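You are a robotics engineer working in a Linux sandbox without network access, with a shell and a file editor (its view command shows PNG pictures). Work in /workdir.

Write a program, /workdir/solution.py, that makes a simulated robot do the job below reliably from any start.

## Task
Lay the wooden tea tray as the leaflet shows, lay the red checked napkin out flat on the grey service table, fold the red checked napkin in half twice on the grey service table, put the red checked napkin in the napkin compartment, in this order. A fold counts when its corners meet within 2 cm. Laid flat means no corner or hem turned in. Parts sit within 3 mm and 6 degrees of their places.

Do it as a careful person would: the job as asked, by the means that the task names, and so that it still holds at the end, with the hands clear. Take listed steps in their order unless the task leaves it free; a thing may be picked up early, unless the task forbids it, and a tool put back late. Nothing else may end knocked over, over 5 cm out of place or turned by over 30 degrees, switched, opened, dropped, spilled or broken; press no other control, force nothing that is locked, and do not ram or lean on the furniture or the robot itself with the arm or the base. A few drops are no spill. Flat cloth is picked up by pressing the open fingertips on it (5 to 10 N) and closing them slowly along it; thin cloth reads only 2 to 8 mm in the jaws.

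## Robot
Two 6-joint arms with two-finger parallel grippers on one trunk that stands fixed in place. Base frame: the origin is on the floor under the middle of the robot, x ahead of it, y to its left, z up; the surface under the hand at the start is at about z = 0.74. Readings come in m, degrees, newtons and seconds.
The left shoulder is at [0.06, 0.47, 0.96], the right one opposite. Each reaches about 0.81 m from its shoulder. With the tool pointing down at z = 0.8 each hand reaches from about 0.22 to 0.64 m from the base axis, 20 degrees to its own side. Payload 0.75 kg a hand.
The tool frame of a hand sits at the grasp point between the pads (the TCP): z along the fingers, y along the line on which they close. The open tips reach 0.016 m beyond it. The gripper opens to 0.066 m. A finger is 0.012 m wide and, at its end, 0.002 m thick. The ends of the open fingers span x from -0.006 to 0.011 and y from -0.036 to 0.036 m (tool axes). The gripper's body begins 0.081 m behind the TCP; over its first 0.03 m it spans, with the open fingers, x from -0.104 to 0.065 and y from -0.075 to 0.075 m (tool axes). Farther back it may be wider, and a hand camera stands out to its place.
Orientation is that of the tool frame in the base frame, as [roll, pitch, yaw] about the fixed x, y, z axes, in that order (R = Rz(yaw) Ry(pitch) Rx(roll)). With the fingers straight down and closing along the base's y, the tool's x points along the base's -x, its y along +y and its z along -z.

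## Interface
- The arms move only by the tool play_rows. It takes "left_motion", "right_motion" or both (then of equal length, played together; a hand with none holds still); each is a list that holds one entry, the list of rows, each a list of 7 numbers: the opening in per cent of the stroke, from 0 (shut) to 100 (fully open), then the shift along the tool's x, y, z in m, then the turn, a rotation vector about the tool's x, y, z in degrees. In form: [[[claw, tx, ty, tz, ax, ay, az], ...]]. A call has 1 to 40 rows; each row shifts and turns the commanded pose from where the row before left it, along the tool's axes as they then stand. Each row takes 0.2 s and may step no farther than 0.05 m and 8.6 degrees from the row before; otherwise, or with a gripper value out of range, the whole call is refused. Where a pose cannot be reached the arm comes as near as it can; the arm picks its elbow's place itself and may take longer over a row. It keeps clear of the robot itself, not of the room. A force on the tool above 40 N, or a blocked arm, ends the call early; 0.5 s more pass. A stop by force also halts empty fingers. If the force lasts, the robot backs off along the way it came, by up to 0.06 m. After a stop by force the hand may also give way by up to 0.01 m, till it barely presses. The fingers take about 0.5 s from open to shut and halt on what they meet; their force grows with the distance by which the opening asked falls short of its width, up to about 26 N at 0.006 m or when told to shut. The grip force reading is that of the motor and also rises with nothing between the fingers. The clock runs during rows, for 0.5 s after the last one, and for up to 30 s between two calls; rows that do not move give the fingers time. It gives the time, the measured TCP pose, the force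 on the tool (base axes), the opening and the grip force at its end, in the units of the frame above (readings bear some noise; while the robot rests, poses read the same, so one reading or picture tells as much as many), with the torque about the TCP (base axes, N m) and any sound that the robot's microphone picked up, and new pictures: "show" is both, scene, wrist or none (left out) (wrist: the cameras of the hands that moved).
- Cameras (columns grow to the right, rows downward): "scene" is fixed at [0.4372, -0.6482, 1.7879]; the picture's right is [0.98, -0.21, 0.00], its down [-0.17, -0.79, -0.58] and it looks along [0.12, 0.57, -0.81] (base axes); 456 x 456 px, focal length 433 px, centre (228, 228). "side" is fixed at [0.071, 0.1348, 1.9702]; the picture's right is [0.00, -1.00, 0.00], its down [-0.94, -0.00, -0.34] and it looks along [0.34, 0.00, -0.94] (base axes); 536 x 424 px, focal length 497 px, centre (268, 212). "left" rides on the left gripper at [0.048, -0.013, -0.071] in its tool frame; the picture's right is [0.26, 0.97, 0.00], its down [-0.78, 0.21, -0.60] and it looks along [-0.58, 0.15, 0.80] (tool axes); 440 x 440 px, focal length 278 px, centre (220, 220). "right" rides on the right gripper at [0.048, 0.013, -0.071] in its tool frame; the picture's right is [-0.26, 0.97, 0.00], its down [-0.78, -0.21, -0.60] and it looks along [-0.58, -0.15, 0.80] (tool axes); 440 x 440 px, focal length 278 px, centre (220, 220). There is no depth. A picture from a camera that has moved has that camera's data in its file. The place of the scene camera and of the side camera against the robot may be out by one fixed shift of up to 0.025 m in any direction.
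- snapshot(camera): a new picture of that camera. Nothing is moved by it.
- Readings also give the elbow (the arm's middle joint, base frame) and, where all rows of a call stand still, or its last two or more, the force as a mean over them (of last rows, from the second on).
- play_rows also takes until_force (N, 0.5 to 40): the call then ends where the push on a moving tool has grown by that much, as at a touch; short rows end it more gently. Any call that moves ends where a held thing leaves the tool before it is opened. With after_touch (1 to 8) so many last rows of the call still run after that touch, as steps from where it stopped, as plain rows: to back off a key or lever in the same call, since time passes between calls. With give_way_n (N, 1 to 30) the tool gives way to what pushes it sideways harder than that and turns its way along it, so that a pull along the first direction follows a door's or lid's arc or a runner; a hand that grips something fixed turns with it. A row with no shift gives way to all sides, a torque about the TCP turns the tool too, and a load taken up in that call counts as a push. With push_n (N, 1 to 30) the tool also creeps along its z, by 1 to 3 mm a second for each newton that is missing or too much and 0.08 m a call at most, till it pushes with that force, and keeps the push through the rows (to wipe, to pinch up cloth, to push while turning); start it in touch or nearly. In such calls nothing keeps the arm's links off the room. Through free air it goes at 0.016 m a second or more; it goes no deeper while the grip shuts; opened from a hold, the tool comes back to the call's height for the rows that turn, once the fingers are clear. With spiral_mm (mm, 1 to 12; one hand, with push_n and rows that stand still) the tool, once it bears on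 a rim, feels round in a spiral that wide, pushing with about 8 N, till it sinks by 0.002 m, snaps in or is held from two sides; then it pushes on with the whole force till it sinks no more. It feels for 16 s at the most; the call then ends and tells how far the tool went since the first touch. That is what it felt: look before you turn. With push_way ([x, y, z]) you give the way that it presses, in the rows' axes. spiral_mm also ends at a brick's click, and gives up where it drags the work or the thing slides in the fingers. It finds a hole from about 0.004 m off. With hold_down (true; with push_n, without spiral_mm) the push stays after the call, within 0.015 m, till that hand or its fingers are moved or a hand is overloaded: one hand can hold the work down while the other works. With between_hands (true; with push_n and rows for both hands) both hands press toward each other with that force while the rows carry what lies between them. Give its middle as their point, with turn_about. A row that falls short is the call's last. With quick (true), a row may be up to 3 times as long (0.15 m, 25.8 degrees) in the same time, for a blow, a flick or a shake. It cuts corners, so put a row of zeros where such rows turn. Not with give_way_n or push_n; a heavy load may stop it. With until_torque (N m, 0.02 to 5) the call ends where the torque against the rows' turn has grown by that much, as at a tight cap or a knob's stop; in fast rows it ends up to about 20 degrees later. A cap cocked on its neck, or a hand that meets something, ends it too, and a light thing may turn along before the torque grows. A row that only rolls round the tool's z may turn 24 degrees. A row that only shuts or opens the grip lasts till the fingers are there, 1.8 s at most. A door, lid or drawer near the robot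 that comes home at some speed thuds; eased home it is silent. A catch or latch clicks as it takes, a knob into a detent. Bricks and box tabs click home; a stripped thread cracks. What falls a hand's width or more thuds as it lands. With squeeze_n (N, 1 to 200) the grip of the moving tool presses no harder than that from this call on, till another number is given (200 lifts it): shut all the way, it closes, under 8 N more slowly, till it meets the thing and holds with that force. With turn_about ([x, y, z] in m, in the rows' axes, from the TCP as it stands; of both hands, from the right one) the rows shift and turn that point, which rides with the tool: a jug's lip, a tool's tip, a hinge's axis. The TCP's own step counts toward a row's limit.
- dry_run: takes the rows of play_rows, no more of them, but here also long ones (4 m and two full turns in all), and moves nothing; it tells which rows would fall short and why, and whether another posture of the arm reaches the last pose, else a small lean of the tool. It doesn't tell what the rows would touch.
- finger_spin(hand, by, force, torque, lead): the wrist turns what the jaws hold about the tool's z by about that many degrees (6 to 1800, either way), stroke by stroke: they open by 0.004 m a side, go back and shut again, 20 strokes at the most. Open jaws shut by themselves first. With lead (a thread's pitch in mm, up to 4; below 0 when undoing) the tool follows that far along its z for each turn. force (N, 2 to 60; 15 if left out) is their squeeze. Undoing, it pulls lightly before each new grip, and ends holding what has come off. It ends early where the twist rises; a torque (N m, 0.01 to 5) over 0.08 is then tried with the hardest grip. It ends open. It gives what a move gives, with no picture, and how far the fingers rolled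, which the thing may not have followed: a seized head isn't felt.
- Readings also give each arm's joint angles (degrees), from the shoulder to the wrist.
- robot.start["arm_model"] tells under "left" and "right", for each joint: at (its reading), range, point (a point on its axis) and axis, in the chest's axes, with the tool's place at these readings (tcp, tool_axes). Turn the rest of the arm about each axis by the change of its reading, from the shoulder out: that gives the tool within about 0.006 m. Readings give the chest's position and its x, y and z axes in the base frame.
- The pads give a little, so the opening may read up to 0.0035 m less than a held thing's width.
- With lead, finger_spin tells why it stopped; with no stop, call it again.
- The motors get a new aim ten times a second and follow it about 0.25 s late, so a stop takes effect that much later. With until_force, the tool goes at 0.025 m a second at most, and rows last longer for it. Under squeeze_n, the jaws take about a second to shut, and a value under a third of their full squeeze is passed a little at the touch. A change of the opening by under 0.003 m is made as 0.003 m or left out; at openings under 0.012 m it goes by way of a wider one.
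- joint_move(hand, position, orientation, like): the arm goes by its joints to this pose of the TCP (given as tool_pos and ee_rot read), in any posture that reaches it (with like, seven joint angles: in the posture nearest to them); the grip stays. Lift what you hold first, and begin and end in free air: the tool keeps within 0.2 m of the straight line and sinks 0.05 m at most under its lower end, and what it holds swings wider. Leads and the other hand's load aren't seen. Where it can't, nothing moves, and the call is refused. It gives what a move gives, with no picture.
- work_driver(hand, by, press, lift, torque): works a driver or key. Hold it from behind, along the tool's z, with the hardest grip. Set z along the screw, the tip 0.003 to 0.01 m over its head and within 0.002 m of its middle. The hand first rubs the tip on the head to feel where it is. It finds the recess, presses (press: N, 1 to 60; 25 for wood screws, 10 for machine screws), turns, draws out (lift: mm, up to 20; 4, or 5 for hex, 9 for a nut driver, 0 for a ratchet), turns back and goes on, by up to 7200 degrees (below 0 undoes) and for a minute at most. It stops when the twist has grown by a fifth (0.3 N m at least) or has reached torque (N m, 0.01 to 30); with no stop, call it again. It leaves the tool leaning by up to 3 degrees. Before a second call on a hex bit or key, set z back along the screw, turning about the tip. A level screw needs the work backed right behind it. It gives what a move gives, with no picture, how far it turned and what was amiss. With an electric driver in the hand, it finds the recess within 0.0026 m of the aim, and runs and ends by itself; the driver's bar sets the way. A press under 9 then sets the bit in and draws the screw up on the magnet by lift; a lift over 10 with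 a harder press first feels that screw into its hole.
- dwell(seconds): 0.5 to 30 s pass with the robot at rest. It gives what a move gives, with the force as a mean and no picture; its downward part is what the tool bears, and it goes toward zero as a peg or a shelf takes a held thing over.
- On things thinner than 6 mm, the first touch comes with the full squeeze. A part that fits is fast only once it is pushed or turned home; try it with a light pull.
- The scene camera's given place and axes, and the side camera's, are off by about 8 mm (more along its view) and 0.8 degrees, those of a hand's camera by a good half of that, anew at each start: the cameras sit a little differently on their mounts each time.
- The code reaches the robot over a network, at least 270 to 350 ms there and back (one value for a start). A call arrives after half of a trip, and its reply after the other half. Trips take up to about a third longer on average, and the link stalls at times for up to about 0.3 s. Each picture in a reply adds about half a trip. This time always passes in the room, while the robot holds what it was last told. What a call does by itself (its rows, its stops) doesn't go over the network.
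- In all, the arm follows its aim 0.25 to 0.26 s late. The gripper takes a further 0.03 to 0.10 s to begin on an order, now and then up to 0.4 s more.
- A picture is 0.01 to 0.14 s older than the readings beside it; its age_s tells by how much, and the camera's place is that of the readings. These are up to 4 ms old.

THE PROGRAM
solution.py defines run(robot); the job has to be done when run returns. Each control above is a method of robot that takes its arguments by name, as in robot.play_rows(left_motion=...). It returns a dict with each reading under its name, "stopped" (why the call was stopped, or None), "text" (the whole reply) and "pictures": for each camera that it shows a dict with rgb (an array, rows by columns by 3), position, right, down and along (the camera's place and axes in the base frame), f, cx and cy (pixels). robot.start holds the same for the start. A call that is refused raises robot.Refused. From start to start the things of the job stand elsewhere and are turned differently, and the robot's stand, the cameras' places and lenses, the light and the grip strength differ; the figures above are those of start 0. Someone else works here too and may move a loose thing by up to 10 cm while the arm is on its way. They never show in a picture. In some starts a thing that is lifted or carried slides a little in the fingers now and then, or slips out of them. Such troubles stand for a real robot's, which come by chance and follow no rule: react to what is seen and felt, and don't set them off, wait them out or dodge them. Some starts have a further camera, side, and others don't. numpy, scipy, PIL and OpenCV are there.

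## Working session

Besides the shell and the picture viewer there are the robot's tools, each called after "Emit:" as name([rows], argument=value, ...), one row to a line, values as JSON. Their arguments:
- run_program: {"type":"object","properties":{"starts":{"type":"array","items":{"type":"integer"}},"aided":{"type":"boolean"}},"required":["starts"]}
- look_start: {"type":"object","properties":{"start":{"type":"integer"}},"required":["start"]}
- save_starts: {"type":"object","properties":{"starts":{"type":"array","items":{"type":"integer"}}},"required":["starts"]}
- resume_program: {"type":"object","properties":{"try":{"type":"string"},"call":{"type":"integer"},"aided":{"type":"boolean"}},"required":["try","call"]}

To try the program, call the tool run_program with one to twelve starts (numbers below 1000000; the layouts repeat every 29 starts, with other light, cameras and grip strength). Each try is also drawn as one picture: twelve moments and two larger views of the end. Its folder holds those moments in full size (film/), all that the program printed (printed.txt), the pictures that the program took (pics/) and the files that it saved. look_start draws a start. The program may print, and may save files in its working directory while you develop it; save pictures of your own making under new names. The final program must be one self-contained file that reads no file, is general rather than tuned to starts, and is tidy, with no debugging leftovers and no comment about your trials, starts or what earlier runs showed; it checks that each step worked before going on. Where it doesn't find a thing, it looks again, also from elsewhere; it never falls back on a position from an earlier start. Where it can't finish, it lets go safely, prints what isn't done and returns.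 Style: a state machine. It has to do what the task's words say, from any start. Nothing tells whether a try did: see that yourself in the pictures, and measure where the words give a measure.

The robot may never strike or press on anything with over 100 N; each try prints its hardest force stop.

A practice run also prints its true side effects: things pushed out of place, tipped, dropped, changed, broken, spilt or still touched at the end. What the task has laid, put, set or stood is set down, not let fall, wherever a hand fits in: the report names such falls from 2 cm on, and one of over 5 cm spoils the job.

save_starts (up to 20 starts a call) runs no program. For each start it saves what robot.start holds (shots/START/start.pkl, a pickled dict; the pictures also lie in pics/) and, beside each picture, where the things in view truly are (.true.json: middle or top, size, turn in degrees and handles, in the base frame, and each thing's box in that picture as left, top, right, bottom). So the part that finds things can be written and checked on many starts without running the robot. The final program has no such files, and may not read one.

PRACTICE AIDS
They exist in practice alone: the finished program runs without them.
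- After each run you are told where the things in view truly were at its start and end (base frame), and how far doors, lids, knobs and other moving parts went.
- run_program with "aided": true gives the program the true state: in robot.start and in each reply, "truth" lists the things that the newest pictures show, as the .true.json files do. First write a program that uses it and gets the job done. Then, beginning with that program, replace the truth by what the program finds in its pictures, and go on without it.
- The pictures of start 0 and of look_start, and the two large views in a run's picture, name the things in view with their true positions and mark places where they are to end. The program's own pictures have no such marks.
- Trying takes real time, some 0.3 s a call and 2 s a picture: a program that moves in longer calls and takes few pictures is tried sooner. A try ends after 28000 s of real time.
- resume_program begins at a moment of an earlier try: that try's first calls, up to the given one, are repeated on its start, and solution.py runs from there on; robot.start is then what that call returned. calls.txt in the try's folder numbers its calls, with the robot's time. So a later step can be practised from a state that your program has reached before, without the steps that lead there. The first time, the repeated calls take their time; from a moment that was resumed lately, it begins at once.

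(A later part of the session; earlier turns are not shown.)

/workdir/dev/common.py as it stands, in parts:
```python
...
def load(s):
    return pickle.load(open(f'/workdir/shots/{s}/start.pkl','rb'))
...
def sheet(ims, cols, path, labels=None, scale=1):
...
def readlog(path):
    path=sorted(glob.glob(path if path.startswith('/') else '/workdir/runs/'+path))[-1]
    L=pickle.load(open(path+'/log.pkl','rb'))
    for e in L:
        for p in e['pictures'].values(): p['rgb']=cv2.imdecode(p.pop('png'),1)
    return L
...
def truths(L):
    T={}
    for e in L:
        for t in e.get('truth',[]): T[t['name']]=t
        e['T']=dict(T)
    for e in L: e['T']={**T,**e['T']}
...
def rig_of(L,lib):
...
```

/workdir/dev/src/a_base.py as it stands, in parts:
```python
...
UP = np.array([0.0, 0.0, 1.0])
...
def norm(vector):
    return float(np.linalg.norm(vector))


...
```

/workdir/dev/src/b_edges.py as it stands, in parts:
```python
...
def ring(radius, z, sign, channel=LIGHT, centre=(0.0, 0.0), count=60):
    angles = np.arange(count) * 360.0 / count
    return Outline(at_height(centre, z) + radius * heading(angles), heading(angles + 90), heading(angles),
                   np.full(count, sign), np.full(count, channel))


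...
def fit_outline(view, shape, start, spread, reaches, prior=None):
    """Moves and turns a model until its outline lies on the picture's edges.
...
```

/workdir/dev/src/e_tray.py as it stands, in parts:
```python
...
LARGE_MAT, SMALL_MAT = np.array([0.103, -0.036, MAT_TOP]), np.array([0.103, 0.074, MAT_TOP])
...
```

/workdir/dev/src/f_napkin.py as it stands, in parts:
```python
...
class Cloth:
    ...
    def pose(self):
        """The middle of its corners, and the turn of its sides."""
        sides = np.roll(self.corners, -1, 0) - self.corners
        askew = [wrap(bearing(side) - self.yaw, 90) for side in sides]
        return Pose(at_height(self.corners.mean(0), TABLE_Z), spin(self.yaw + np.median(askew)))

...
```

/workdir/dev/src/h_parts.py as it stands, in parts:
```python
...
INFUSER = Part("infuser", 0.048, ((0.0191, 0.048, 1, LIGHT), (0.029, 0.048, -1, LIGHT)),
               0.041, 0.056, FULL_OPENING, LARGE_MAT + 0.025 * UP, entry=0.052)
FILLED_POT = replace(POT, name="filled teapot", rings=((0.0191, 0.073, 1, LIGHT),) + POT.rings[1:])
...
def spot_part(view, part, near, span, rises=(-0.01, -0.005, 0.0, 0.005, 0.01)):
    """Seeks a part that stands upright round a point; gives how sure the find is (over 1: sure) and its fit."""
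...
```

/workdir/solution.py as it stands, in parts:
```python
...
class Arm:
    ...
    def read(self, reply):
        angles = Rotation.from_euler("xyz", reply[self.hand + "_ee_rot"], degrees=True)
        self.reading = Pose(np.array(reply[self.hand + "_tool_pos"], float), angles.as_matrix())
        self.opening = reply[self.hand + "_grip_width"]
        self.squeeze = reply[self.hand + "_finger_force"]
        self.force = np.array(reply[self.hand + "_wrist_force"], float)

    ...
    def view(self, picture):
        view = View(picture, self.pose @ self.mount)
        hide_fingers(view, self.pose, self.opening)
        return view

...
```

Emit:
run_program(starts=[203,204,205,206,207,208,209,210,211,212,213,214], aided=true)

```text
start 203: the program ran to its end; ended at 585 s after 245 calls; force stops 0; side effects: none; picture: runs/037_start203/film.png
truly, at the start (base frame, m): small steel teapot middle [0.478, 0.561, 0.78], turned -167.0 degrees; tea infuser middle [0.414, 0.401, 0.764], turned 21.0 degrees; teapot lid middle [0.389, 0.273, 0.755], turned -89.0 degrees; clay cup middle [0.594, 0.275, 0.771], turned 3.0 degrees; red checked napkin middle [0.438, 0.042, 0.74], its own corners [[0.287, 0.223, 0.741], [0.26, -0.099, 0.741], [0.582, -0.131, 0.741], [0.608, 0.191, 0.741]], 100% lying open; grey service table top [0.57, 0.09, 0.74], turned -90.0 degrees; napkin compartment top [0.369, -0.255, 0.746], turned -90.0 degrees; wooden tea tray middle [0.438, -0.255, 0.753], turned -90.0 degrees
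truly, at the end (base frame, m): small steel teapot middle [0.542, -0.293, 0.788], turned -89.0 degrees; tea infuser middle [0.541, -0.29, 0.797], turned -63.0 degrees; teapot lid middle [0.542, -0.289, 0.829], turned -160.0 degrees; clay cup middle [0.541, -0.182, 0.779], turned -46.0 degrees; red checked napkin middle [0.364, -0.265, 0.751], its own corners [[0.443, -0.192, 0.747], [0.436, -0.188, 0.75], [0.436, -0.188, 0.748], [0.44, -0.187, 0.747]], 26% lying open; grey service table top [0.57, 0.09, 0.74], turned -90.0 degrees; napkin compartment top [0.369, -0.255, 0.746], turned -90.0 degrees; wooden tea tray middle [0.438, -0.255, 0.753], turned -90.0 degrees
Done. | real 1141

start 204: the program ran to its end; ended at 608 s after 271 calls; force stops 0; side effects: none; picture: runs/037_start204/film.png
truly, at the start (base frame, m): small steel teapot middle [0.582, 0.383, 0.78], turned -118.0 degrees; tea infuser middle [0.389, 0.274, 0.764], turned -2.0 degrees; teapot lid middle [0.504, 0.215, 0.755], turned 153.0 degrees; clay cup middle [0.332, 0.457, 0.771], turned 33.0 degrees; red checked napkin middle [0.413, 0.005, 0.74], its own corners [[0.242, 0.167, 0.741], [0.253, -0.156, 0.741], [0.576, -0.151, 0.741], [0.564, 0.172, 0.741]], 100% lying open; grey service table top [0.57, 0.04, 0.74], turned -90.0 degrees; napkin compartment top [0.369, -0.305, 0.746], turned -90.0 degrees; wooden tea tray middle [0.438, -0.305, 0.753], turned -90.0 degrees
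truly, at the end (base frame, m): small steel teapot middle [0.541, -0.343, 0.788], turned -90.0 degrees; tea infuser middle [0.541, -0.339, 0.797], turned -84.0 degrees; teapot lid middle [0.541, -0.34, 0.829], turned 74.0 degrees; clay cup middle [0.541, -0.231, 0.779], turned -39.0 degrees; red checked napkin middle [0.355, -0.308, 0.749], its own corners [[0.435, -0.227, 0.747], [0.422, -0.229, 0.749], [0.424, -0.23, 0.749], [0.421, -0.227, 0.748]], 27% lying open; grey service table top [0.57, 0.04, 0.74], turned -90.0 degrees; napkin compartment top [0.369, -0.305, 0.746], turned -90.0 degrees; wooden tea tray middle [0.438, -0.305, 0.753], turned -90.0 degrees
Done. | real 1178

start 205: the program ran to its end; ended at 617 s after 266 calls; force stops 0; side effects: none; picture: runs/037_start205/film.png
truly, at the start (base frame, m): small steel teapot middle [0.498, 0.237, 0.78], turned -171.0 degrees; tea infuser middle [0.292, 0.216, 0.764], turned 12.0 degrees; teapot lid middle [0.288, 0.348, 0.755], turned 26.0 degrees; clay cup middle [0.427, 0.385, 0.771], turned -132.0 degrees; red checked napkin middle [0.414, 0.011, 0.74], its own corners [[0.22, 0.147, 0.741], [0.278, -0.171, 0.741], [0.597, -0.12, 0.741], [0.539, 0.198, 0.741]], 100% lying open; grey service table top [0.52, 0.04, 0.74], turned -90.0 degrees; napkin compartment top [0.319, -0.305, 0.746], turned -90.0 degrees; wooden tea tray middle [0.388, -0.305, 0.753], turned -90.0 degrees; tea tray leaflet middle [0.705, -0.183, 0.873], turned -98.0 degrees
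truly, at the end (base frame, m): small steel teapot middle [0.491, -0.343, 0.788], turned -92.0 degrees; tea infuser middle [0.491, -0.34, 0.797], turned -35.0 degrees; teapot lid middle [0.492, -0.34, 0.829], turned -45.0 degrees; clay cup middle [0.491, -0.231, 0.779], turned 168.0 degrees; red checked napkin middle [0.318, -0.296, 0.759], its own corners [[0.291, -0.161, 0.772], [0.381, -0.394, 0.767], [0.392, -0.394, 0.747], [0.392, -0.385, 0.747]], 26% lying open; grey service table top [0.52, 0.04, 0.74], turned -90.0 degrees; napkin compartment top [0.319, -0.305, 0.746], turned -90.0 degrees; wooden tea tray middle [0.388, -0.305, 0.753], turned -90.0 degrees
Not done: put the napkin in its compartment | real 1250

start 206: the program ran to its end; ended at 658 s after 300 calls; force stops 0; side effects: none; picture: runs/037_start206/film.png
truly, at the start (base frame, m): small steel teapot middle [0.762, 0.454, 0.78], turned 132.0 degrees; tea infuser middle [0.436, 0.349, 0.764], turned -46.0 degrees; teapot lid middle [0.539, 0.218, 0.755], turned -156.0 degrees; clay cup middle [0.579, 0.334, 0.771], turned -178.0 degrees; red checked napkin middle [0.46, 0.023, 0.74], its own corners [[0.298, 0.195, 0.741], [0.291, -0.128, 0.741], [0.613, -0.142, 0.741], [0.621, 0.181, 0.741]], 100% lying open; grey service table top [0.62, 0.04, 0.74], turned -90.0 degrees; napkin compartment top [0.419, -0.305, 0.746], turned -90.0 degrees
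truly, at the end (base frame, m): small steel teapot middle [0.592, -0.344, 0.788], turned -94.0 degrees; tea infuser middle [0.592, -0.342, 0.797], turned -108.0 degrees; teapot lid middle [0.592, -0.342, 0.829], turned 144.0 degrees; clay cup middle [0.589, -0.231, 0.779], turned 152.0 degrees; red checked napkin middle [0.411, -0.302, 0.749], its own corners [[0.49, -0.22, 0.747], [0.475, -0.224, 0.75], [0.477, -0.217, 0.749], [0.482, -0.217, 0.747]], 28% lying open; grey service table top [0.62, 0.04, 0.74], turned -90.0 degrees; napkin compartment top [0.419, -0.305, 0.746], turned -90.0 degrees; wooden tea tray middle [0.488, -0.305, 0.753], turned -90.0 degrees
Done. | real 1267

start 207: the program ran to its end; ended at 733 s after 325 calls; force stops 0; side effects: none; picture: runs/037_start207/film.png
truly, at the start (base frame, m): small steel teapot middle [0.674, 0.226, 0.78], turned 164.0 degrees; tea infuser middle [0.432, 0.202, 0.764], turned 110.0 degrees; teapot lid middle [0.312, 0.279, 0.755], turned -58.0 degrees; clay cup middle [0.292, 0.39, 0.771], turned -156.0 degrees; red checked napkin middle [0.374, 0.016, 0.74], its own corners [[0.199, 0.174, 0.741], [0.218, -0.148, 0.741], [0.541, -0.136, 0.741], [0.522, 0.187, 0.741]], 100% lying open; grey service table top [0.52, 0.04, 0.74], turned -90.0 degrees; napkin compartment top [0.319, -0.305, 0.746], turned -90.0 degrees; wooden tea tray middle [0.388, -0.305, 0.753], turned -90.0 degrees; tea tray leaflet middle [0.714, -0.095, 0.873], turned -101.0 degrees
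truly, at the end (base frame, m): small steel teapot middle [0.49, -0.345, 0.788], turned -91.0 degrees; tea infuser middle [0.49, -0.342, 0.797], turned 41.0 degrees; teapot lid middle [0.491, -0.341, 0.829], turned -114.0 degrees; clay cup middle [0.49, -0.231, 0.779], turned 163.0 degrees; red checked napkin middle [0.303, -0.322, 0.753], its own corners [[0.339, -0.236, 0.747], [0.356, -0.235, 0.749], [0.367, -0.236, 0.748], [0.367, -0.233, 0.747]], 25% lying open; grey service table top [0.52, 0.04, 0.74], turned -90.0 degrees; napkin compartment top [0.319, -0.305, 0.746], turned -90.0 degrees; wooden tea tray middle [0.388, -0.305, 0.753], turned -90.0 degrees
Done. | real 1414

start 208: the program ran to its end; ended at 554 s after 197 calls; force stops 0; side effects: none; picture: runs/037_start208/film.png
truly, at the start (base frame, m): small steel teapot middle [0.539, 0.492, 0.78], turned -147.0 degrees; tea infuser middle [0.453, 0.294, 0.764], turned 158.0 degrees; teapot lid middle [0.654, 0.266, 0.755], turned 88.0 degrees; clay cup middle [0.313, 0.293, 0.771], turned 84.0 degrees; red checked napkin middle [0.437, 0.047, 0.741], its own corners [[0.22, 0.139, 0.741], [0.346, -0.134, 0.779], [0.644, -0.043, 0.741], [0.521, 0.255, 0.741]], 100% lying open; grey service table top [0.57, 0.09, 0.74], turned -90.0 degrees; napkin compartment top [0.369, -0.255, 0.746], turned -90.0 degrees; wooden tea tray middle [0.438, -0.255, 0.753], turned -90.0 degrees
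truly, at the end (base frame, m): small steel teapot middle [0.543, -0.294, 0.788], turned -88.0 degrees; tea infuser middle [0.543, -0.29, 0.797], turned 77.0 degrees; teapot lid middle [0.654, 0.266, 0.755], turned 88.0 degrees; clay cup middle [0.313, 0.293, 0.771], turned 84.0 degrees; red checked napkin middle [0.437, 0.047, 0.741], its own corners [[0.22, 0.139, 0.741], [0.346, -0.134, 0.779], [0.644, -0.043, 0.741], [0.521, 0.255, 0.741]], 100% lying open; grey service table top [0.57, 0.09, 0.74], turned -90.0 degrees; napkin compartment top [0.369, -0.255, 0.746], turned -90.0 degrees; wooden tea tray middle [0.438, -0.255, 0.753], turned -90.0 degrees
Not done: lay the tea tray; lay the napkin out flat; fold the napkin twice; put the napkin in its compartment | real 750

start 209: the program ran to its end; ended at 636 s after 280 calls; force stops 0; side effects: none; picture: runs/037_start209/film.png
truly, at the start (base frame, m): small steel teapot middle [0.632, 0.411, 0.78], turned -107.0 degrees; tea infuser middle [0.369, 0.424, 0.764], turned -143.0 degrees; teapot lid middle [0.504, 0.427, 0.755], turned -7.0 degrees; clay cup middle [0.445, 0.268, 0.771], turned -31.0 degrees; red checked napkin middle [0.382, 0.054, 0.74], its own corners [[0.22, 0.226, 0.741], [0.213, -0.097, 0.74], [0.536, -0.111, 0.741], [0.543, 0.212, 0.741]], 100% lying open; grey service table top [0.57, 0.09, 0.74], turned -90.0 degrees; napkin compartment top [0.369, -0.255, 0.746], turned -90.0 degrees; wooden tea tray middle [0.438, -0.255, 0.753], turned -90.0 degrees
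truly, at the end (base frame, m): small steel teapot middle [0.54, -0.293, 0.788], turned -89.0 degrees; tea infuser middle [0.54, -0.289, 0.797], turned 125.0 degrees; teapot lid middle [0.54, -0.29, 0.829], turned -97.0 degrees; clay cup middle [0.54, -0.18, 0.779], turned -85.0 degrees; red checked napkin middle [0.35, -0.266, 0.751], its own corners [[0.427, -0.19, 0.747], [0.415, -0.191, 0.75], [0.424, -0.188, 0.749], [0.418, -0.185, 0.747]], 26% lying open; grey service table top [0.57, 0.09, 0.74], turned -90.0 degrees; napkin compartment top [0.369, -0.255, 0.746], turned -90.0 degrees; wooden tea tray middle [0.438, -0.255, 0.753], turned -90.0 degrees
Done. | real 1251

start 210: the program ran to its end; ended at 643 s after 287 calls; force stops 0; side effects: none; picture: runs/037_start210/film.png
truly, at the start (base frame, m): small steel teapot middle [0.444, 0.266, 0.78], turned -73.0 degrees; tea infuser middle [0.314, 0.29, 0.764], turned 110.0 degrees; teapot lid middle [0.454, 0.403, 0.755], turned -89.0 degrees; clay cup middle [0.693, 0.258, 0.771], turned 122.0 degrees; red checked napkin middle [0.438, 0.034, 0.74], its own corners [[0.239, 0.162, 0.741], [0.31, -0.154, 0.741], [0.626, -0.089, 0.741], [0.555, 0.226, 0.741]], 100% lying open; grey service table top [0.52, 0.04, 0.74], turned -90.0 degrees; napkin compartment top [0.319, -0.305, 0.746], turned -90.0 degrees; wooden tea tray middle [0.388, -0.305, 0.753], turned -90.0 degrees; tea tray leaflet middle [0.751, -0.067, 0.873], turned -90.0 degrees
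truly, at the end (base frame, m): small steel teapot middle [0.492, -0.344, 0.788], turned -90.0 degrees; tea infuser middle [0.492, -0.341, 0.797], turned 42.0 degrees; teapot lid middle [0.492, -0.341, 0.829], turned 180.0 degrees; clay cup middle [0.491, -0.232, 0.779], turned 73.0 degrees; red checked napkin middle [0.309, -0.313, 0.751], its own corners [[0.387, -0.24, 0.747], [0.37, -0.235, 0.75], [0.378, -0.231, 0.749], [0.388, -0.234, 0.747]], 26% lying open; grey service table top [0.52, 0.04, 0.74], turned -90.0 degrees; napkin compartment top [0.319, -0.305, 0.746], turned -90.0 degrees; wooden tea tray middle [0.388, -0.305, 0.753], turned -90.0 degrees
Done. | real 1279

start 211: the program ran to its end; ended at 602 s after 269 calls; force stops 0; side effects: none; picture: runs/037_start211/film.png
truly, at the start (base frame, m): small steel teapot middle [0.56, 0.443, 0.78], turned 32.0 degrees; tea infuser middle [0.292, 0.388, 0.764], turned -69.0 degrees; teapot lid middle [0.387, 0.442, 0.755], turned -68.0 degrees; clay cup middle [0.42, 0.318, 0.771], turned -158.0 degrees; red checked napkin middle [0.433, 0.08, 0.741], its own corners [[0.254, 0.235, 0.741], [0.279, -0.087, 0.741], [0.601, -0.069, 0.744], [0.577, 0.253, 0.741]], 100% lying open; grey service table top [0.52, 0.04, 0.74], turned -90.0 degrees; napkin compartment top [0.319, -0.305, 0.746], turned -90.0 degrees; wooden tea tray middle [0.388, -0.305, 0.753], turned -90.0 degrees
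truly, at the end (base frame, m): small steel teapot middle [0.49, -0.342, 0.788], turned -92.0 degrees; tea infuser middle [0.489, -0.338, 0.797], turned -136.0 degrees; teapot lid middle [0.489, -0.339, 0.829], turned -168.0 degrees; clay cup middle [0.491, -0.231, 0.779], turned 151.0 degrees; red checked napkin middle [0.315, -0.304, 0.752], its own corners [[0.392, -0.228, 0.747], [0.384, -0.226, 0.749], [0.39, -0.225, 0.748], [0.389, -0.227, 0.747]], 26% lying open; grey service table top [0.52, 0.04, 0.74], turned -90.0 degrees; napkin compartment top [0.319, -0.305, 0.746], turned -90.0 degrees; wooden tea tray middle [0.388, -0.305, 0.753], turned -90.0 degrees
Done. | real 1194

start 212: the program ran to its end; ended at 651 s after 291 calls; force stops 0; side effects: none; picture: runs/037_start212/film.png
truly, at the start (base frame, m): small steel teapot middle [0.533, 0.534, 0.78], turned -125.0 degrees; tea infuser middle [0.425, 0.307, 0.764], turned 35.0 degrees; teapot lid middle [0.285, 0.337, 0.755], turned 0.0 degrees; clay cup middle [0.36, 0.516, 0.771], turned 153.0 degrees; red checked napkin middle [0.439, 0.065, 0.74], its own corners [[0.236, 0.186, 0.741], [0.317, -0.126, 0.741], [0.631, -0.052, 0.741], [0.55, 0.261, 0.741]], 100% lying open; grey service table top [0.57, 0.09, 0.74], turned -90.0 degrees; napkin compartment top [0.369, -0.255, 0.746], turned -90.0 degrees; wooden tea tray middle [0.438, -0.255, 0.753], turned -90.0 degrees
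truly, at the end (base frame, m): small steel teapot middle [0.539, -0.295, 0.788], turned -90.0 degrees; teapot lid middle [0.539, -0.292, 0.829], turned -70.0 degrees; clay cup middle [0.541, -0.181, 0.779], turned 60.0 degrees; red checked napkin middle [0.356, -0.267, 0.75], its own corners [[0.423, -0.186, 0.747], [0.423, -0.184, 0.749], [0.426, -0.185, 0.749], [0.422, -0.186, 0.748]], 25% lying open; grey service table top [0.57, 0.09, 0.74], turned -90.0 degrees; napkin compartment top [0.369, -0.255, 0.746], turned -90.0 degrees; wooden tea tray middle [0.438, -0.255, 0.753], turned -90.0 degrees
Done. | real 1248

start 213: the program ran to its end; ended at 701 s after 317 calls; force stops 0; side effects: none; picture: runs/037_start213/film.png
truly, at the start (base frame, m): small steel teapot middle [0.668, 0.233, 0.78], turned 18.0 degrees; tea infuser middle [0.474, 0.214, 0.764], turned -36.0 degrees; teapot lid middle [0.388, 0.38, 0.755], turned 98.0 degrees; clay cup middle [0.506, 0.352, 0.771], turned -106.0 degrees; red checked napkin middle [0.382, -0.008, 0.74], its own corners [[0.198, 0.141, 0.741], [0.233, -0.18, 0.741], [0.555, -0.151, 0.741], [0.52, 0.17, 0.741]], 100% lying open; grey service table top [0.52, 0.04, 0.74], turned -90.0 degrees; napkin compartment top [0.319, -0.305, 0.746], turned -90.0 degrees; wooden tea tray middle [0.388, -0.305, 0.753], turned -90.0 degrees
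truly, at the end (base frame, m): small steel teapot middle [0.491, -0.343, 0.788], turned -90.0 degrees; tea infuser middle [0.492, -0.34, 0.797], turned -113.0 degrees; teapot lid middle [0.491, -0.339, 0.829], turned 19.0 degrees; clay cup middle [0.49, -0.231, 0.779], turned 176.0 degrees; red checked napkin middle [0.302, -0.315, 0.751], its own corners [[0.374, -0.243, 0.747], [0.367, -0.232, 0.749], [0.378, -0.234, 0.748], [0.37, -0.238, 0.747]], 26% lying open; grey service table top [0.52, 0.04, 0.74], turned -90.0 degrees; napkin compartment top [0.319, -0.305, 0.746], turned -90.0 degrees; wooden tea tray middle [0.388, -0.305, 0.753], turned -90.0 degrees
Done. | real 1310

start 214: the program ran to its end; ended at 586 s after 265 calls; force stops 1, the hardest at 40 N; side effects: none; picture: runs/037_start214/film.png
truly, at the start (base frame, m): small steel teapot middle [0.554, 0.366, 0.78], turned 119.0 degrees; tea infuser middle [0.407, 0.377, 0.764], turned -174.0 degrees; teapot lid middle [0.228, 0.207, 0.755], turned -99.0 degrees; clay cup middle [0.293, 0.43, 0.771], turned -39.0 degrees; red checked napkin middle [0.421, 0.075, 0.74], its own corners [[0.322, 0.29, 0.741], [0.212, -0.014, 0.741], [0.514, -0.13, 0.741], [0.624, 0.174, 0.741]], 100% lying open; grey service table top [0.52, 0.04, 0.74], turned -90.0 degrees; napkin compartment top [0.319, -0.305, 0.746], turned -90.0 degrees; wooden tea tray middle [0.388, -0.305, 0.753], turned -90.0 degrees
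truly, at the end (base frame, m): small steel teapot middle [0.49, -0.342, 0.788], turned -88.0 degrees; tea infuser middle [0.491, -0.34, 0.797], turned 110.0 degrees; teapot lid middle [0.49, -0.34, 0.829], turned -138.0 degrees; clay cup middle [0.491, -0.231, 0.779], turned -104.0 degrees; red checked napkin middle [0.307, -0.316, 0.751], its own corners [[0.381, -0.238, 0.747], [0.368, -0.237, 0.75], [0.374, -0.235, 0.749], [0.379, -0.234, 0.747]], 25% lying open; grey service table top [0.52, 0.04, 0.74], turned -90.0 degrees; napkin compartment top [0.319, -0.305, 0.746], turned -90.0 degrees; wooden tea tray middle [0.388, -0.305, 0.753], turned -90.0 degrees; tea tray leaflet middle [0.698, -0.271, 0.873], turned -88.0 degrees
Done. | real 1172
```

```bash
cd /workdir/dev; cat > score.py <<'E'
import sys,glob,pickle,re,numpy as np
for run in sys.argv[1:]:
  for d in sorted(glob.glob(f'/workdir/runs/{run}_start*'),key=lambda d:int(d.split('start')[-1])):
    L=pickle.load(open(d+'/log.pkl','rb')); T={}
    for e in L: T.update({t['name']:t for t in e.get('truth',[])})
    out=open(d+'/out.txt').read(); s=d.split('start')[-1]
    tr=T['wooden tea tray']; key=[k for k in tr if 'yaw' in k or 'turn' in k][0]
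    a=np.radians(tr[key]+90); R=np.array([[np.cos(a),-np.sin(a)],[np.sin(a),np.cos(a)]]); loc=lambda n:1000*(np.array(T[n]['centre'][:2])-tr['centre'][:2])@R
    try:
        pot=T['small steel teapot']; b=np.radians(pot[key]-tr[key]-90)
        pe=loc('small steel teapot')-2.7*np.array([np.cos(b),np.sin(b)])-[103,-36]
        tea='pot %.1f %+.0f° cup %.1f z %d,%d'%(np.hypot(*pe),np.degrees(b)+90,np.hypot(*(loc('clay cup')-[103,74])),round(1000*T['tea infuser']['centre'][2])-797,round(1000*T['teapot lid']['centre'][2])-829)
    except KeyError: tea=''
    f1=re.findall(r'open \S+ (-?\d+,-?\d+ \| -?\d+,-?\d+)\n',out); m=re.findall(r'open \S+ (.*) MAX (\d+)',out)
    tro=[l[:48] for l in out.split('\n') if re.match(r'[a-z_]+: |The |Not done|Trace',l)]
    print(f'{s} L{int(s)%29}',tea,'| F1',f1[0] if f1 else '','| F2',' > '.join(x[1] for x in m),'|',m[0][0] if m else '','>',m[-1][0] if m else '','| box',*re.findall(r'in box (\S+)',out)[-1:],*re.findall(r'beyond (\S+)',out)[-1:],'| st',*re.findall(r'stripes (\S+)',out),'| drags',out.count('drag left'),'nudges',out.count('nudge ['))
    for t in dict.fromkeys(tro): print('     ',t,'x',tro.count(t))
E
python3 score.py 037; grep -v -e '^STATE' -e ' low ' ../runs/037_start208/out.txt | tail -22 | cut -c1-160
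```

```text
203 L0 pot 1.2 +1° cup 1.0 z 0,0 | F1 -8,6 | -4,5 | F2 16 > 11 > 9 | -2,10 | 3,0 | 5,-2 > -3,5 | 0,0 | 4,1 | box -6,-8 -10,-26 | st 18,-26 | drags 0 nudges 0
204 L1 pot 0.7 +0° cup 0.0 z 0,0 | F1 -9,6 | -5,6 | F2 12 > 14 > 14 | -5,8 | 5,1 | -2,-2 > -14,0 | 2,-1 | -3,3 | box -13,-2 -2,-32 | st 19,-26 | drags 1 nudges 2
205 L2 pot 0.7 -2° cup 0.0 z 0,0 | F1 -6,3 | 3,6 | F2 10 > 10 | 3,7 | 6,4 | -3,-1 > 7,3 | 8,-1 | -3,1 | box 7,40 -17,62 | st 19,-26 | drags 1 nudges 1
      check_napkin: the napkin doesn't lie folded in i x 3
      Not done: put the napkin in its compartment x 1
206 L3 pot 1.2 -4° cup 2.0 z 0,0 | F1 -6,6 | -3,6 | F2 11 > 14 > 16 | -6,6 | 5,3 | -2,-3 > -8,3 | 2,7 | 5,0 | box -10,2 -2,-28 | st 18,-27 | drags 1 nudges 1
207 L4 pot 1.6 -1° cup 1.0 z 0,0 | F1 -9,4 | -4,2 | F2 30 > 31 > 28 | 30,2 | 14,-3 | 0,-2 > 28,3 | 11,-1 | 0,3 | box -12,-13 -2,-23 | st 18,-24 | drags 2 nudges 3
208 L5 pot 1.9 +2° cup 526.0 z 0,-74 | F1  | F2  |  >  | box | st | drags 0 nudges 1
      place_part: the hand doesn't get down round the  x 1
      find_parts: the infuser is not in sight x 6
      Not done: lay the tea tray; lay the napkin out f x 1
209 L6 pot 1.3 +1° cup 1.4 z 0,0 | F1 -10,4 | 2,3 | F2 15 > 15 > 12 | -9,10 | 11,5 | -8,-3 > -9,5 | 9,3 | -6,3 | box -15,-8 -1,-23 | st 18,-25 | drags 1 nudges 3
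210 L7 pot 1.0 +0° cup 1.0 z 0,0 | F1 -4,4 | 2,7 | F2 15 > 18 > 18 | 4,4 | 10,2 | 5,-4 > 1,6 | 8,4 | 10,-3 | box -12,-9 -2,-29 | st 20,-26 | drags 1 nudges 3
211 L8 pot 1.9 -2° cup 0.0 z 0,0 | F1 -5,4 | -2,4 | F2 10 > 10 > 8 | -2,3 | 8,3 | -2,-6 > -3,1 | 6,1 | -1,-2 | box -4,3 -12,-32 | st 19,-26 | drags 1 nudges 2
212 L9 pot 2.4 +0° cup 0.0 z 0,0 | F1 -5,4 | -1,7 | F2 21 > 21 > 4 | 9,8 | 4,3 | -8,-5 > -1,0 | 3,-1 | -4,-1 | box -11,-10 -1,-28 | st 19,-27 | drags 1 nudges 2
213 L10 pot 0.7 +0° cup 1.0 z 0,0 | F1 -11,3 | -2,3 | F2 17 > 17 > 13 | -4,10 | 15,-3 | -11,-2 > -4,5 | 11,-2 | -8,-4 | box -14,-6 -2,-30 | st 21,-25 | drags 1 nudges 6
214 L11 pot 2.0 +2° cup 0.0 z 0,0 | F1 -3,7 | 1,12 | F2 11 > 10 > 13 | 2,5 | 9,6 | 0,-3 > -2,4 | 6,2 | 5,1 | box -12,-11 -2,-27 | st 18,-25 | drags 1 nudges 0
  check teapot 1.40 [ 0.1 -0.1] rise -1.3 twist 2.8 
   near infuser 1.70 [-1.2  0.2  1.7] cost 0.1
   take [0.4 0.2 0.2] None
   held w56.9 0.79 0.89 [-0.7 -0.2  1.3] [-0.2 -0.2  0. ]
   held w56.9 0.88 0.89 [ 0.3 -0.4 -0.3] [-0.4 -0.3  0. ]
   set [ 1.8 -0.6  0.3] [-0.4 -0.5  1.4]
   near infuser 1.43 [-0.1 -0.6  0.2] cost 0.4
   take [ 0.1 -0.3  0.1] None
   held w56.9 0.90 0.90 [ 0.2 -0.2 -0.2] [-0.1 -0.8  0. ]
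   held w56.9 0.92 0.90 [ 0.2 -0.  -0.1] [-0.1 -0.2  0. ]
   set [-0.3  0.6 19.3] [0.1 0.3 1. ]
  check infuser 0.90 [-1.3  1.6] rise 7.3 twist 0.0 
   near infuser 1.68 [-0.1 -0.4  1.8] cost 0.0
   take [ 5.6 -1.4 13.5] None
place_part: the hand doesn't get down round the infuser
find_parts: the infuser is not in sight
find_parts: the infuser is not in sight
find_parts: the infuser is not in sight
find_parts: the infuser is not in sight
find_parts: the infuser is not in sight
find_parts: the infuser is not in sight
Not done: lay the tea tray; lay the napkin out flat; fold the napkin twice; put the napkin in its compartment
```

```bash
cd /workdir/dev; grep -v -e ' low ' ../runs/037_start205/out.txt | tail -28 | cut -c1-180; for s in 203 204 206 207 209 210; do grep -e 'saw' ../runs/037_start$s/out.txt | tail -2 | cut -c1-60 | tr '\n' ' '; echo; done; python3 - <<'E'
from common import *
ims=[];lab=[]
L=readlog('037_start205')
for e in L:
    if e['tag'] in('check_second_fold','take_napkin','check_napkin') and e['pictures']:
        for c,p in e['pictures'].items(): ims.append(cv2.resize(np.clip(p['rgb']*1.3,0,255).astype(np.uint8),(330,330))); lab.append(e['tag'])
ims=ims[:4];lab=lab[:4]
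L=readlog('037_start208')
for e in L:
    if e['tag']=='check infuser' and e['pictures']: ims.append(cv2.resize(e['pictures']['right']['rgb'][40:280,100:340],(330,330),interpolation=cv2.INTER_CUBIC)); lab.append('208')
sheet(ims,5,'/workdir/view/a.png',lab)
E
```

```text
   held w 19 44
STATE check_second_fold t 489 n 220
  saw2 c 387,81 yaw -1 size 162,171 sides 139,172,162,159 area 0.240 hid 0.00 | T c 389,75 top 26 open 0.26 3,7 | 6,4 | -3,-1 MAX 10
STATE turn_napkin t 503 n 223
  tray 0.68 [[0.5, 0.1, 0.1], [0.7, 0.1, -0.6]]
STATE take_napkin t 534 n 237
  saw2 c 297,33 yaw 41 size 165,169 sides 139,169,163,158 area 0.244 hid 0.00 | T c 300,29 top 28 open 0.26 7,3 | 8,-1 | -3,1 MAX 10
   shovel True gap 31 fw 44 [ 0.  0. -1.] [-0. -1.  0.]
   in [-4.9 10.   1. ]
   spine w 44
STATE stow_napkin t 574 n 255
STATE check_napkin t 590 n 258
  saw2 c 324,-260 yaw -1 size 142,267 sides 166,249,115,163 area 0.259 hid 0.00 | T c 318,-296 top 49 open 0.26 sides 247,250,23,9
  in box 7,45 tray 1,0
  beyond -22,64 folded False
check_napkin: the napkin doesn't lie folded in its compartment
STATE check_napkin t 599 n 261
  saw2 c 325,-265 yaw 2 size 144,279 sides 57,259,114,264 area 0.264 hid 0.00 | T c 318,-296 top 49 open 0.26 sides 247,250,23,9
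  in box 7,41 tray 1,0
  beyond -16,63 folded False
check_napkin: the napkin doesn't lie folded in its compartment
STATE check_napkin t 605 n 263
  saw2 c 325,-266 yaw 2 size 144,280 sides 57,255,115,263 area 0.263 hid 0.00 | T c 318,-296 top 49 open 0.26 sides 247,250,23,9
  in box 7,40 tray 1,0
  beyond -17,62 folded False
check_napkin: the napkin doesn't lie folded in its compartment
STATE finish t 612 n 265
Not done: put the napkin in its compartment
  saw2 c 341,80 yaw -33 size 164,162 sides 160,130,163,159 a   saw2 c 361,-264 yaw 0 size 168,164 sides 164,142,160,160 a 
  saw2 c 366,26 yaw -5 size 168,178 sides 167,148,169,163 ar   saw3 c 355,-307 yaw 1 size 171,161 sides 164,161,163,159 a 
  saw2 c 420,26 yaw -4 size 167,167 sides 163,159,163,159 ar   saw2 c 407,-305 yaw 4 size 168,165 sides 169,153,157,164 a 
  saw2 c 322,27 yaw 0 size 173,165 sides 163,155,162,160 are   saw2 c 307,-322 yaw 6 size 167,158 sides 149,152,155,161 a 
  saw2 c 362,78 yaw -2 size 168,176 sides 159,130,172,161 ar   saw2 c 351,-266 yaw 0 size 168,171 sides 158,160,161,158 a 
  saw2 c 318,27 yaw -3 size 167,162 sides 156,137,170,161 ar   saw2 c 307,-312 yaw 2 size 168,161 sides 172,137,164,163 a 
```

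View /workdir/view/a.png

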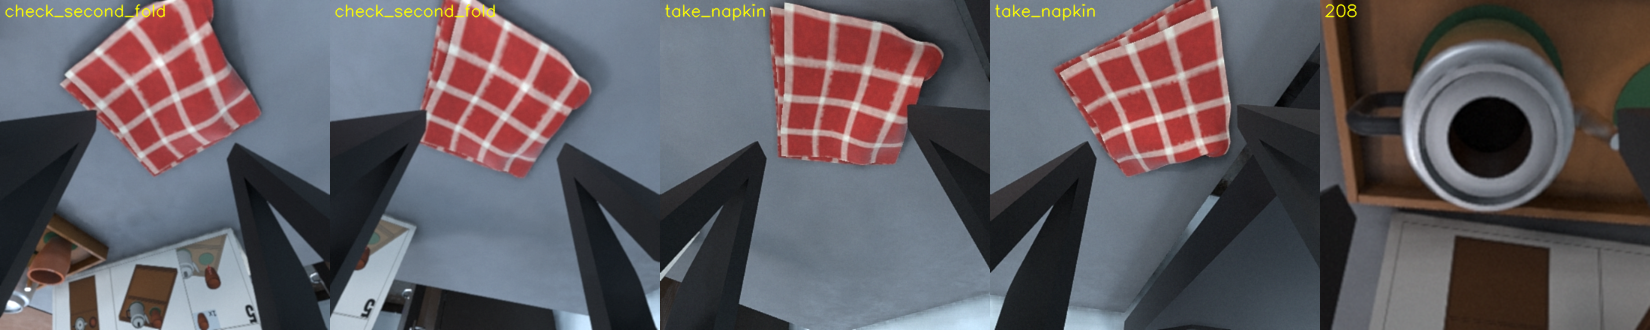

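```bash
cd /workdir/dev; sed -n 60,145p src/b_edges.py; cat > t_inf.py <<'E'
import sys
from common import *
lib={}; exec(''.join(open(f).read() for f in sorted(glob.glob('src/*.py'))),lib); globals().update({k:v for k,v in lib.items() if k not in('__builtins__','crop','sheet')})
for d in sorted(glob.glob('/workdir/runs/02[12]_start*')+glob.glob('/workdir/runs/037_start*')):
    L=readlog(d); rig=rig_of(L,lib); truths(L)
    for e in [e for e in L if e['tag']=='check infuser' and 'right' in e['pictures']][:1]:
        rig['right'].read(e); v=rig['right'].view(e['pictures']['right']); T=e['T']
        c,fit=spot_part(v,FILLED_POT,rig.tray(LARGE_MAT),.02,(0.,))
        f2=fit_outline(v,lambda _:ring(*FILLED_POT.rings[0]),fit.pose,[.003,.003,.006,0,0,0],(3,2,2))
        c0,f0=spot_part(v,INFUSER,rig.tray(INFUSER.place),.02,(0.,))
        print(d[-12:],'z',T['tea infuser']['centre'][2],'pot %.2f %.2f'%(c,fit.support),'%.1f'%(1000*(fit.pose.p[2]-.748)),'inner %.2f'%f2.support,np.round(1000*(f2.pose(.073*UP)-fit.pose(.073*UP)),1),'old %.2f %.1f'%(c0,1000*(f0.pose.p[2]-.773)))
E
python3 t_inf.py
```

```text
    return Outline(at_height(centre, z) + radius * heading(angles), heading(angles + 90), heading(angles),
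                   np.full(count, sign), np.full(count, channel))


def segment(start, end, across, sign, channel=LIGHT, count=20):
    start, end = np.array(start, float), np.array(end, float)
    points = start + (np.arange(count)[:, None] + 0.5) / count * (end - start)
    return Outline(points, np.tile(unit(end - start), (count, 1)), np.tile(np.array(across, float), (count, 1)),
                   np.full(count, sign), np.full(count, channel))


def edge_profiles(view, outline, pose, reach):
    """How strongly the picture changes at half-pixel steps across each projected outline point."""
    pixels = view.project(pose(outline.points))
    tangent = unit(view.project(pose(outline.points + 1e-4 * outline.along)) - pixels)
    normal = tangent[:, ::-1] * [1, -1]
    outward = view.project(pose(outline.points + 1e-4 * outline.across)) - pixels
    normal *= np.where(np.sum(normal * outward, 1) < 0, -1, 1)[:, None]
    steps = np.arange(-reach - 1.5, reach + 1.51, 0.5)
    grid = pixels[:, None] + steps[:, None] * normal[:, None]
    values = np.zeros(grid.shape[:2])
    for channel in np.unique(outline.channel):
        rows = outline.channel == channel
        for side in (-1, 0, 1):
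            values[rows] += sample(view.channels[channel], grid[rows] + side * tangent[rows, None]) / 3
    slope = values[:, 4:] - values[:, :-4]
    slope = np.where(outline.sign[:, None] == 0, np.abs(slope), slope * outline.sign[:, None])
    clear = ndimage.minimum_filter1d(sample(view.clear, grid), 7, axis=1)[:, 2:-2] > 0.99
    return pixels, normal, steps[2:-2], slope * clear, clear[:, clear.shape[1] // 2]


def nearest_edges(view, outline, pose, reach):
    """For each outline point: the edge found near it, its normal, its strength, and whether it is in view."""
    pixels, normal, steps, slope, visible = edge_profiles(view, outline, pose, reach)
    inner = slope[:, 1:-1]
    peaks = (inner >= slope[:, :-2]) & (inner > slope[:, 2:])
    appeal = peaks * np.sqrt(np.maximum(inner, 0)) * np.exp(-0.5 * (steps[1:-1] / (0.7 * reach)) ** 2)
    rows, best = np.arange(len(pixels)), np.argmax(appeal, 1) + 1
    before, peak, after = (slope[rows, best + k] for k in (-1, 0, 1))
    offset = steps[best] + 0.25 * np.clip((before - after) / np.minimum(before - 2 * peak + after, -1e-9), -1, 1)
    strength = np.where(appeal.max(1) > 0, peak, 0.0)
    return pixels + offset[:, None] * normal, normal, strength, visible


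@dataclass
class Fit:
    """A fitted pose, the shares of the outline that were confirmed and in view, and the confirming edges."""
    pose: Pose
    support: float
    seen: float
    points: np.ndarray
    edges: np.ndarray
    normal: np.ndarray


def fit_outline(view, shape, start, spread, reaches, prior=None):
    """Moves and turns a model until its outline lies on the picture's edges.

    shape(pose) gives the outline; spread holds the prior's widths (three shifts, three turns).
    """
    prior, pose = prior or start, start
    spread = np.maximum(np.array(spread, float), 1e-7)
    probe = np.array([1e-4] * 3 + [0.05] * 3)

    def varied(base, change):
        return Pose(base.p + change[:3], turn(change[3:]) @ base.R)

    for reach in reaches:
        outline = shape(pose)
        edges, normal, strength, visible = nearest_edges(view, outline, pose, reach)
        trust = np.clip(strength / 0.08, 0, 1) ** 2

        def misses(candidate):
            return np.sum((view.project(candidate(outline.points)) - edges) * normal, 1)

        now = misses(pose)
        slopes = np.stack([(misses(varied(pose, d)) - now) / d.sum() for d in np.diag(probe)], 1) * spread
        drift = np.r_[pose.p - prior.p, turn_vector(pose.R @ prior.R.T)] / spread
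        change = np.zeros(6)
        for width in np.geomspace(reach, max(0.15 * reach, 0.45), 5):
            weight = trust / (1 + ((now + slopes @ change) / width) ** 2) ** 2
            normal_matrix = (slopes.T * weight) @ slopes + np.eye(6)
            change = -np.linalg.solve(normal_matrix, (slopes.T * weight) @ now + drift)
        pose = varied(pose, change * spread)
    hits = (np.abs(misses(pose)) < 0.9) & (strength > 0.035) & visible
    return Fit(pose, hits.sum() / max(visible.sum(), 1), visible.mean(), outline.points[hits], edges[hits], normal[hits])
021_start145 z 0.797 pot 1.45 0.81 0.0 inner 1.00 [-1.3 -0.1  1.9] old 1.25 1.6
021_start147 z 0.797 pot 1.33 0.67 -0.1 inner 1.00 [-2.4  0.   2.2] old 1.25 1.7
021_start148 z 0.797 pot 1.51 0.92 -0.2 inner 1.00 [-0.   0.4  0.5] old 1.36 0.7
021_start150 z 0.797 pot 1.24 0.66 -0.2 inner 1.00 [0.9 0.2 1.1] old 1.52 0.6
021_start152 z 0.797 pot 1.51 0.92 0.4 inner 1.00 [-0.5 -0.1  0.9] old 1.27 1.3
021_start155 z 0.797 pot 1.28 0.76 -0.4 inner 1.00 [-0.1  0.   2.4] old 1.48 0.6
021_start156 z 0.797 pot 1.30 0.64 -0.9 inner 1.00 [-1.4 -0.6  0.8] old 1.19 0.4
021_start159 z 0.797 pot 1.25 0.65 -0.5 inner 1.00 [1.1 0.3 0.6] old 1.42 0.1
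021_start163 z 0.797 pot 1.45 0.83 0.3 inner 1.00 [ 0.6  0.2 -0.2] old 1.39 0.2
021_start167 z 0.797 pot 1.38 0.75 -0.0 inner 1.00 [-0.1  0.2  2.3] old 1.54 1.1
021_start169 z 0.797 pot 1.35 0.68 -0.9 inner 1.00 [-1.3 -0.4  0.5] old 1.31 0.2
021_start171 z 0.797 pot 1.35 0.74 0.7 inner 1.00 [ 0.3 -0.   1.5] old 1.57 1.6
022_start177 z 0.797 pot 1.31 0.72 -0.4 inner 1.00 [-0.9 -0.5  0.5] old 1.24 0.6
022_start178 z 0.797 pot 1.34 0.72 -0.9 inner 1.00 [-0.4  0.9  1.3] old 1.26 0.5
022_start179 z 0.797 pot 1.32 0.72 -0.1 inner 1.00 [-1.8 -0.6  1.8] old 1.30 1.4
022_start180 z 0.794 pot 1.15 0.54 -3.2 inner 1.00 [0.5 0.2 0.2] old 1.01 -3.2
022_start182 z 0.797 pot 1.39 0.78 -0.0 inner 1.00 [-0.  -0.8  0.5] old 1.26 0.6
022_start183 z 0.797 pot 1.47 0.87 -0.2 inner 1.00 [ 0.1 -0.3  1. ] old 1.39 0.5
022_start188 z 0.797 pot 1.37 0.73 -0.2 inner 1.00 [-0.  -0.9  1.4] old 1.36 0.8
022_start189 z 0.797 pot 1.28 0.73 -0.0 inner 1.00 [ 0.2 -0.6  1.1] old 1.37 0.6
022_start192 z 0.831 pot 0.77 0.35 3.4 inner 0.50 [-0.2 -0.2 -1.1] old 0.28 1.8
022_start194 z 0.797 pot 1.50 0.92 -0.0 inner 1.00 [-0.1  0.   0.9] old 1.31 0.7
022_start202 z 0.797 pot 1.28 0.68 0.8 inner 1.00 [ 0.9 -0.2  0.9] old 1.60 1.5
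037_start203 z 0.797 pot 1.41 0.79 -1.1 inner 1.00 [-1.1 -0.1  1.6] old 1.25 0.5
037_start204 z 0.797 pot 1.37 0.72 -0.3 inner 1.00 [-1.1  1.1  1.6] old 1.27 1.2
037_start205 z 0.797 pot 1.50 0.91 -0.6 inner 1.00 [-0.7 -0.1  1.3] old 1.25 0.6
037_start206 z 0.797 pot 1.35 0.72 -0.4 inner 1.00 [-0.6 -1.1  1.5] old 1.23 1.0
037_start207 z 0.797 pot 1.36 0.71 -0.3 inner 1.00 [-1.7 -0.4  1.7] old 1.29 1.3
037_start208 z 0.797 pot 1.32 0.71 -1.0 inner 1.00 [-0.1  0.9  0.4] old 1.25 -0.2
037_start209 z 0.797 pot 1.40 0.76 -1.2 inner 1.00 [-1.   0.1  0.5] old 1.31 -0.1
037_start210 z 0.797 pot 1.51 0.92 -0.3 inner 1.00 [-0.9 -0.1  1.3] old 1.30 1.1
037_start211 z 0.797 pot 1.33 0.69 -0.2 inner 1.00 [-1.4  1.2  2.3] old 1.25 1.6
037_start212 z 0.797 pot 1.30 0.71 -0.1 inner 1.00 [ 0.4 -0.4  1.6] old 1.54 0.9
037_start213 z 0.797 pot 1.41 0.84 -0.5 inner 1.00 [-0.3 -0.1  2.2] old 1.39 0.7
037_start214 z 0.797 pot 1.39 0.75 -0.2 inner 1.00 [ 0.2 -0.6  1.3] old 1.44 0.5
```

```bash
cd /workdir/dev; cat > t_pot.py <<'E'
import sys,re
from common import *
from itertools import groupby
A=[]
for d in sorted(sum([glob.glob(f'/workdir/runs/{r}_start*') for r in sys.argv[1:]],[])):
    L=pickle.load(open(d+'/log.pkl','rb')); truths(L); out=open(d+'/out.txt').read()
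    def err(T,name,off,place):
        tr=T['wooden tea tray']; key=[k for k in tr if 'yaw' in k or 'turn' in k][0]; a=np.radians(tr[key]+90); R=np.array([[np.cos(a),-np.sin(a)],[np.sin(a),np.cos(a)]]); b=np.radians(T[name][key]-tr[key]-90)
        return np.r_[1000*(np.array(T[name]['centre'][:2])-tr['centre'][:2])@R-off*np.array([np.cos(b),np.sin(b)])-place,np.degrees(b)+90]
    m=re.findall(r'check filled teapot \S+ \[(.*?)\] rise \S+ twist (\S+)',out); c=re.findall(r'check cup \S+ \[(.*?)\]',out)
    if not m or not c: continue
    e=[e for e in L if e['tag']=='check teapot' and e['pictures']][-1]
    r=np.r_[list(map(float,m[-1][0].split())),float(m[-1][1]),err(e['T'],'small steel teapot',3.,[103,-36]),err(L[-1]['T'],'small steel teapot',3.,[103,-36]),list(map(float,c[-1].split())),err(L[-1]['T'],'clay cup',0,[103,74])[:2]]
    A.append(r); print(d[-3:],np.round(r,1))
A=np.array(A); print('truth-seen',(A[:,3:6]-A[:,:3]).mean(0),(A[:,3:6]-A[:,:3]).std(0),'cup',(A[:,11:]-A[:,9:11]).mean(0),(A[:,11:]-A[:,9:11]).std(0)); print(L[-1]['T']['small steel teapot'])
E
python3 t_pot.py 037
```

```text
203 [ 0.5  0.6  0.5  0.9  1.   1.   0.9  1.   1.   0.5 -0.7  0.  -1. ]
204 [ 0.2  0.4  0.1  0.   1.   0.   0.   1.   0.   0.7 -0.8  0.  -0. ]
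205 [ 0.   0.5 -1.7  0.1  2.  -2.   0.1  1.  -2.   1.2 -0.7 -0.  -0. ]
206 [ 0.  -0.3 -2.6  1.2 -0.  -4.   1.2 -0.  -4.  -1.1 -0.5 -2.  -0. ]
207 [-0.3 -0.1 -0.1 -0.9 -1.  -1.  -0.9 -1.  -1.   0.5 -0.1 -1.  -0. ]
209 [-0.1 -0.1  1.  -1.1  1.   1.  -1.1  1.   1.   0.2 -0.  -1.   1. ]
210 [ 0.9  0.6  0.5  1.   0.   0.   1.   0.   0.  -0.3  0.1 -0.  -1. ]
211 [-0.4  1.1 -1.3 -0.9  2.  -2.  -0.9  2.  -2.   0.4  0.3 -0.  -0. ]
212 [-0.8 -0.6  1.8 -2.   0.   0.  -2.  -1.   0.   0.4 -0.4  0.   0. ]
213 [ 0.2 -0.1  1.  -0.   1.   0.  -0.   1.   0.   0.3 -0.7 -1.  -0. ]
214 [-0.8  0.9  2.  -1.1  1.   2.  -1.1  2.   2.   0.4 -0.1 -0.  -0. ]
truth-seen [-0.1944  0.4623 -0.5636] [0.6362 0.6918 0.6471] cup [-0.7455  0.2364] [0.507  0.5897]
{'name': 'small steel teapot', 'centre': [0.49, -0.342, 0.788], 'size': [0.137, 0.08, 0.08], 'yaw': -88.0, 'tilt': 0, 'foot_top_z': [0.748, 0.828]}
```

```bash
cd /workdir/dev; python3 - <<'E'
from common import *
import collections
L=readlog('037_start214')
for i,e in enumerate(L):
    if e.get('stopped'): print(i,e['tag'],e['stopped'],{k:(len(v[0]) if 'motion' in k else v) for k,v in e['kw'].items()}); [print('  ',x['left_tool_pos'],x['left_wrist_force'],x['right_tool_pos'],x['right_wrist_force']) for x in L[i-2:i+2]]
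F=collections.defaultdict(list)
ims=[];lab=[]
for s in range(203,215):
    L=readlog(f'037_start{s}')
    M=collections.defaultdict(float)
    for e in L:
        for h in('left','right'): M[e['tag']+h[0]]=max(M[e['tag']+h[0]],np.linalg.norm(e[h+'_wrist_force']))
    for k,v in M.items(): F[k].append(int(v))
    for e in L:
        if e['tag']=='lift2': ims.append(np.clip(e['pictures']['right']['rgb'][:330,30:400]*1.5,0,255).astype(np.uint8)); lab.append(s)
for k,v in F.items():
    if max(v)>16: print(k,v)
sheet(ims,6,'/workdir/view/a.png',lab,.75)
E
```

```text
151 right cup set stopped in row 2 (right hand): the force on the tool passed its limit at 40 N (the readings are from after the stop); the commanded pose is now the measured one {'right_motion': 3, 'show': 'none'}
   [0.3214, 0.421, 0.9593] [0.5, 0.3, -1.0] [0.4975, -0.2262, 0.8161] [-8.1, -4.2, 35.3]
   [0.3213, 0.4211, 0.9594] [1.0, -0.5, -0.3] [0.4978, -0.226, 0.8157] [-6.3, -2.8, 39.0]
   [0.3213, 0.4211, 0.9594] [1.3, -0.2, 0.0] [0.4973, -0.2258, 0.8144] [-1.3, -0.1, 3.7]
   [0.3213, 0.4211, 0.9593] [0.2, -0.1, 0.2] [0.4974, -0.2259, 0.8142] [1.7, 2.0, 8.2]
right infuser taker [4, 8, 5, 4, 7, 35, 6, 7, 4, 4, 8, 5]
right cup setr [8, 5, 4, 8, 25, 9, 4, 2, 9, 5, 39]
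take_napkinr [10, 19, 11, 10, 16, 26, 13, 16, 11, 21, 18]
lay_flatl [9, 19, 7, 11, 9, 10, 14, 20, 9, 13]
```

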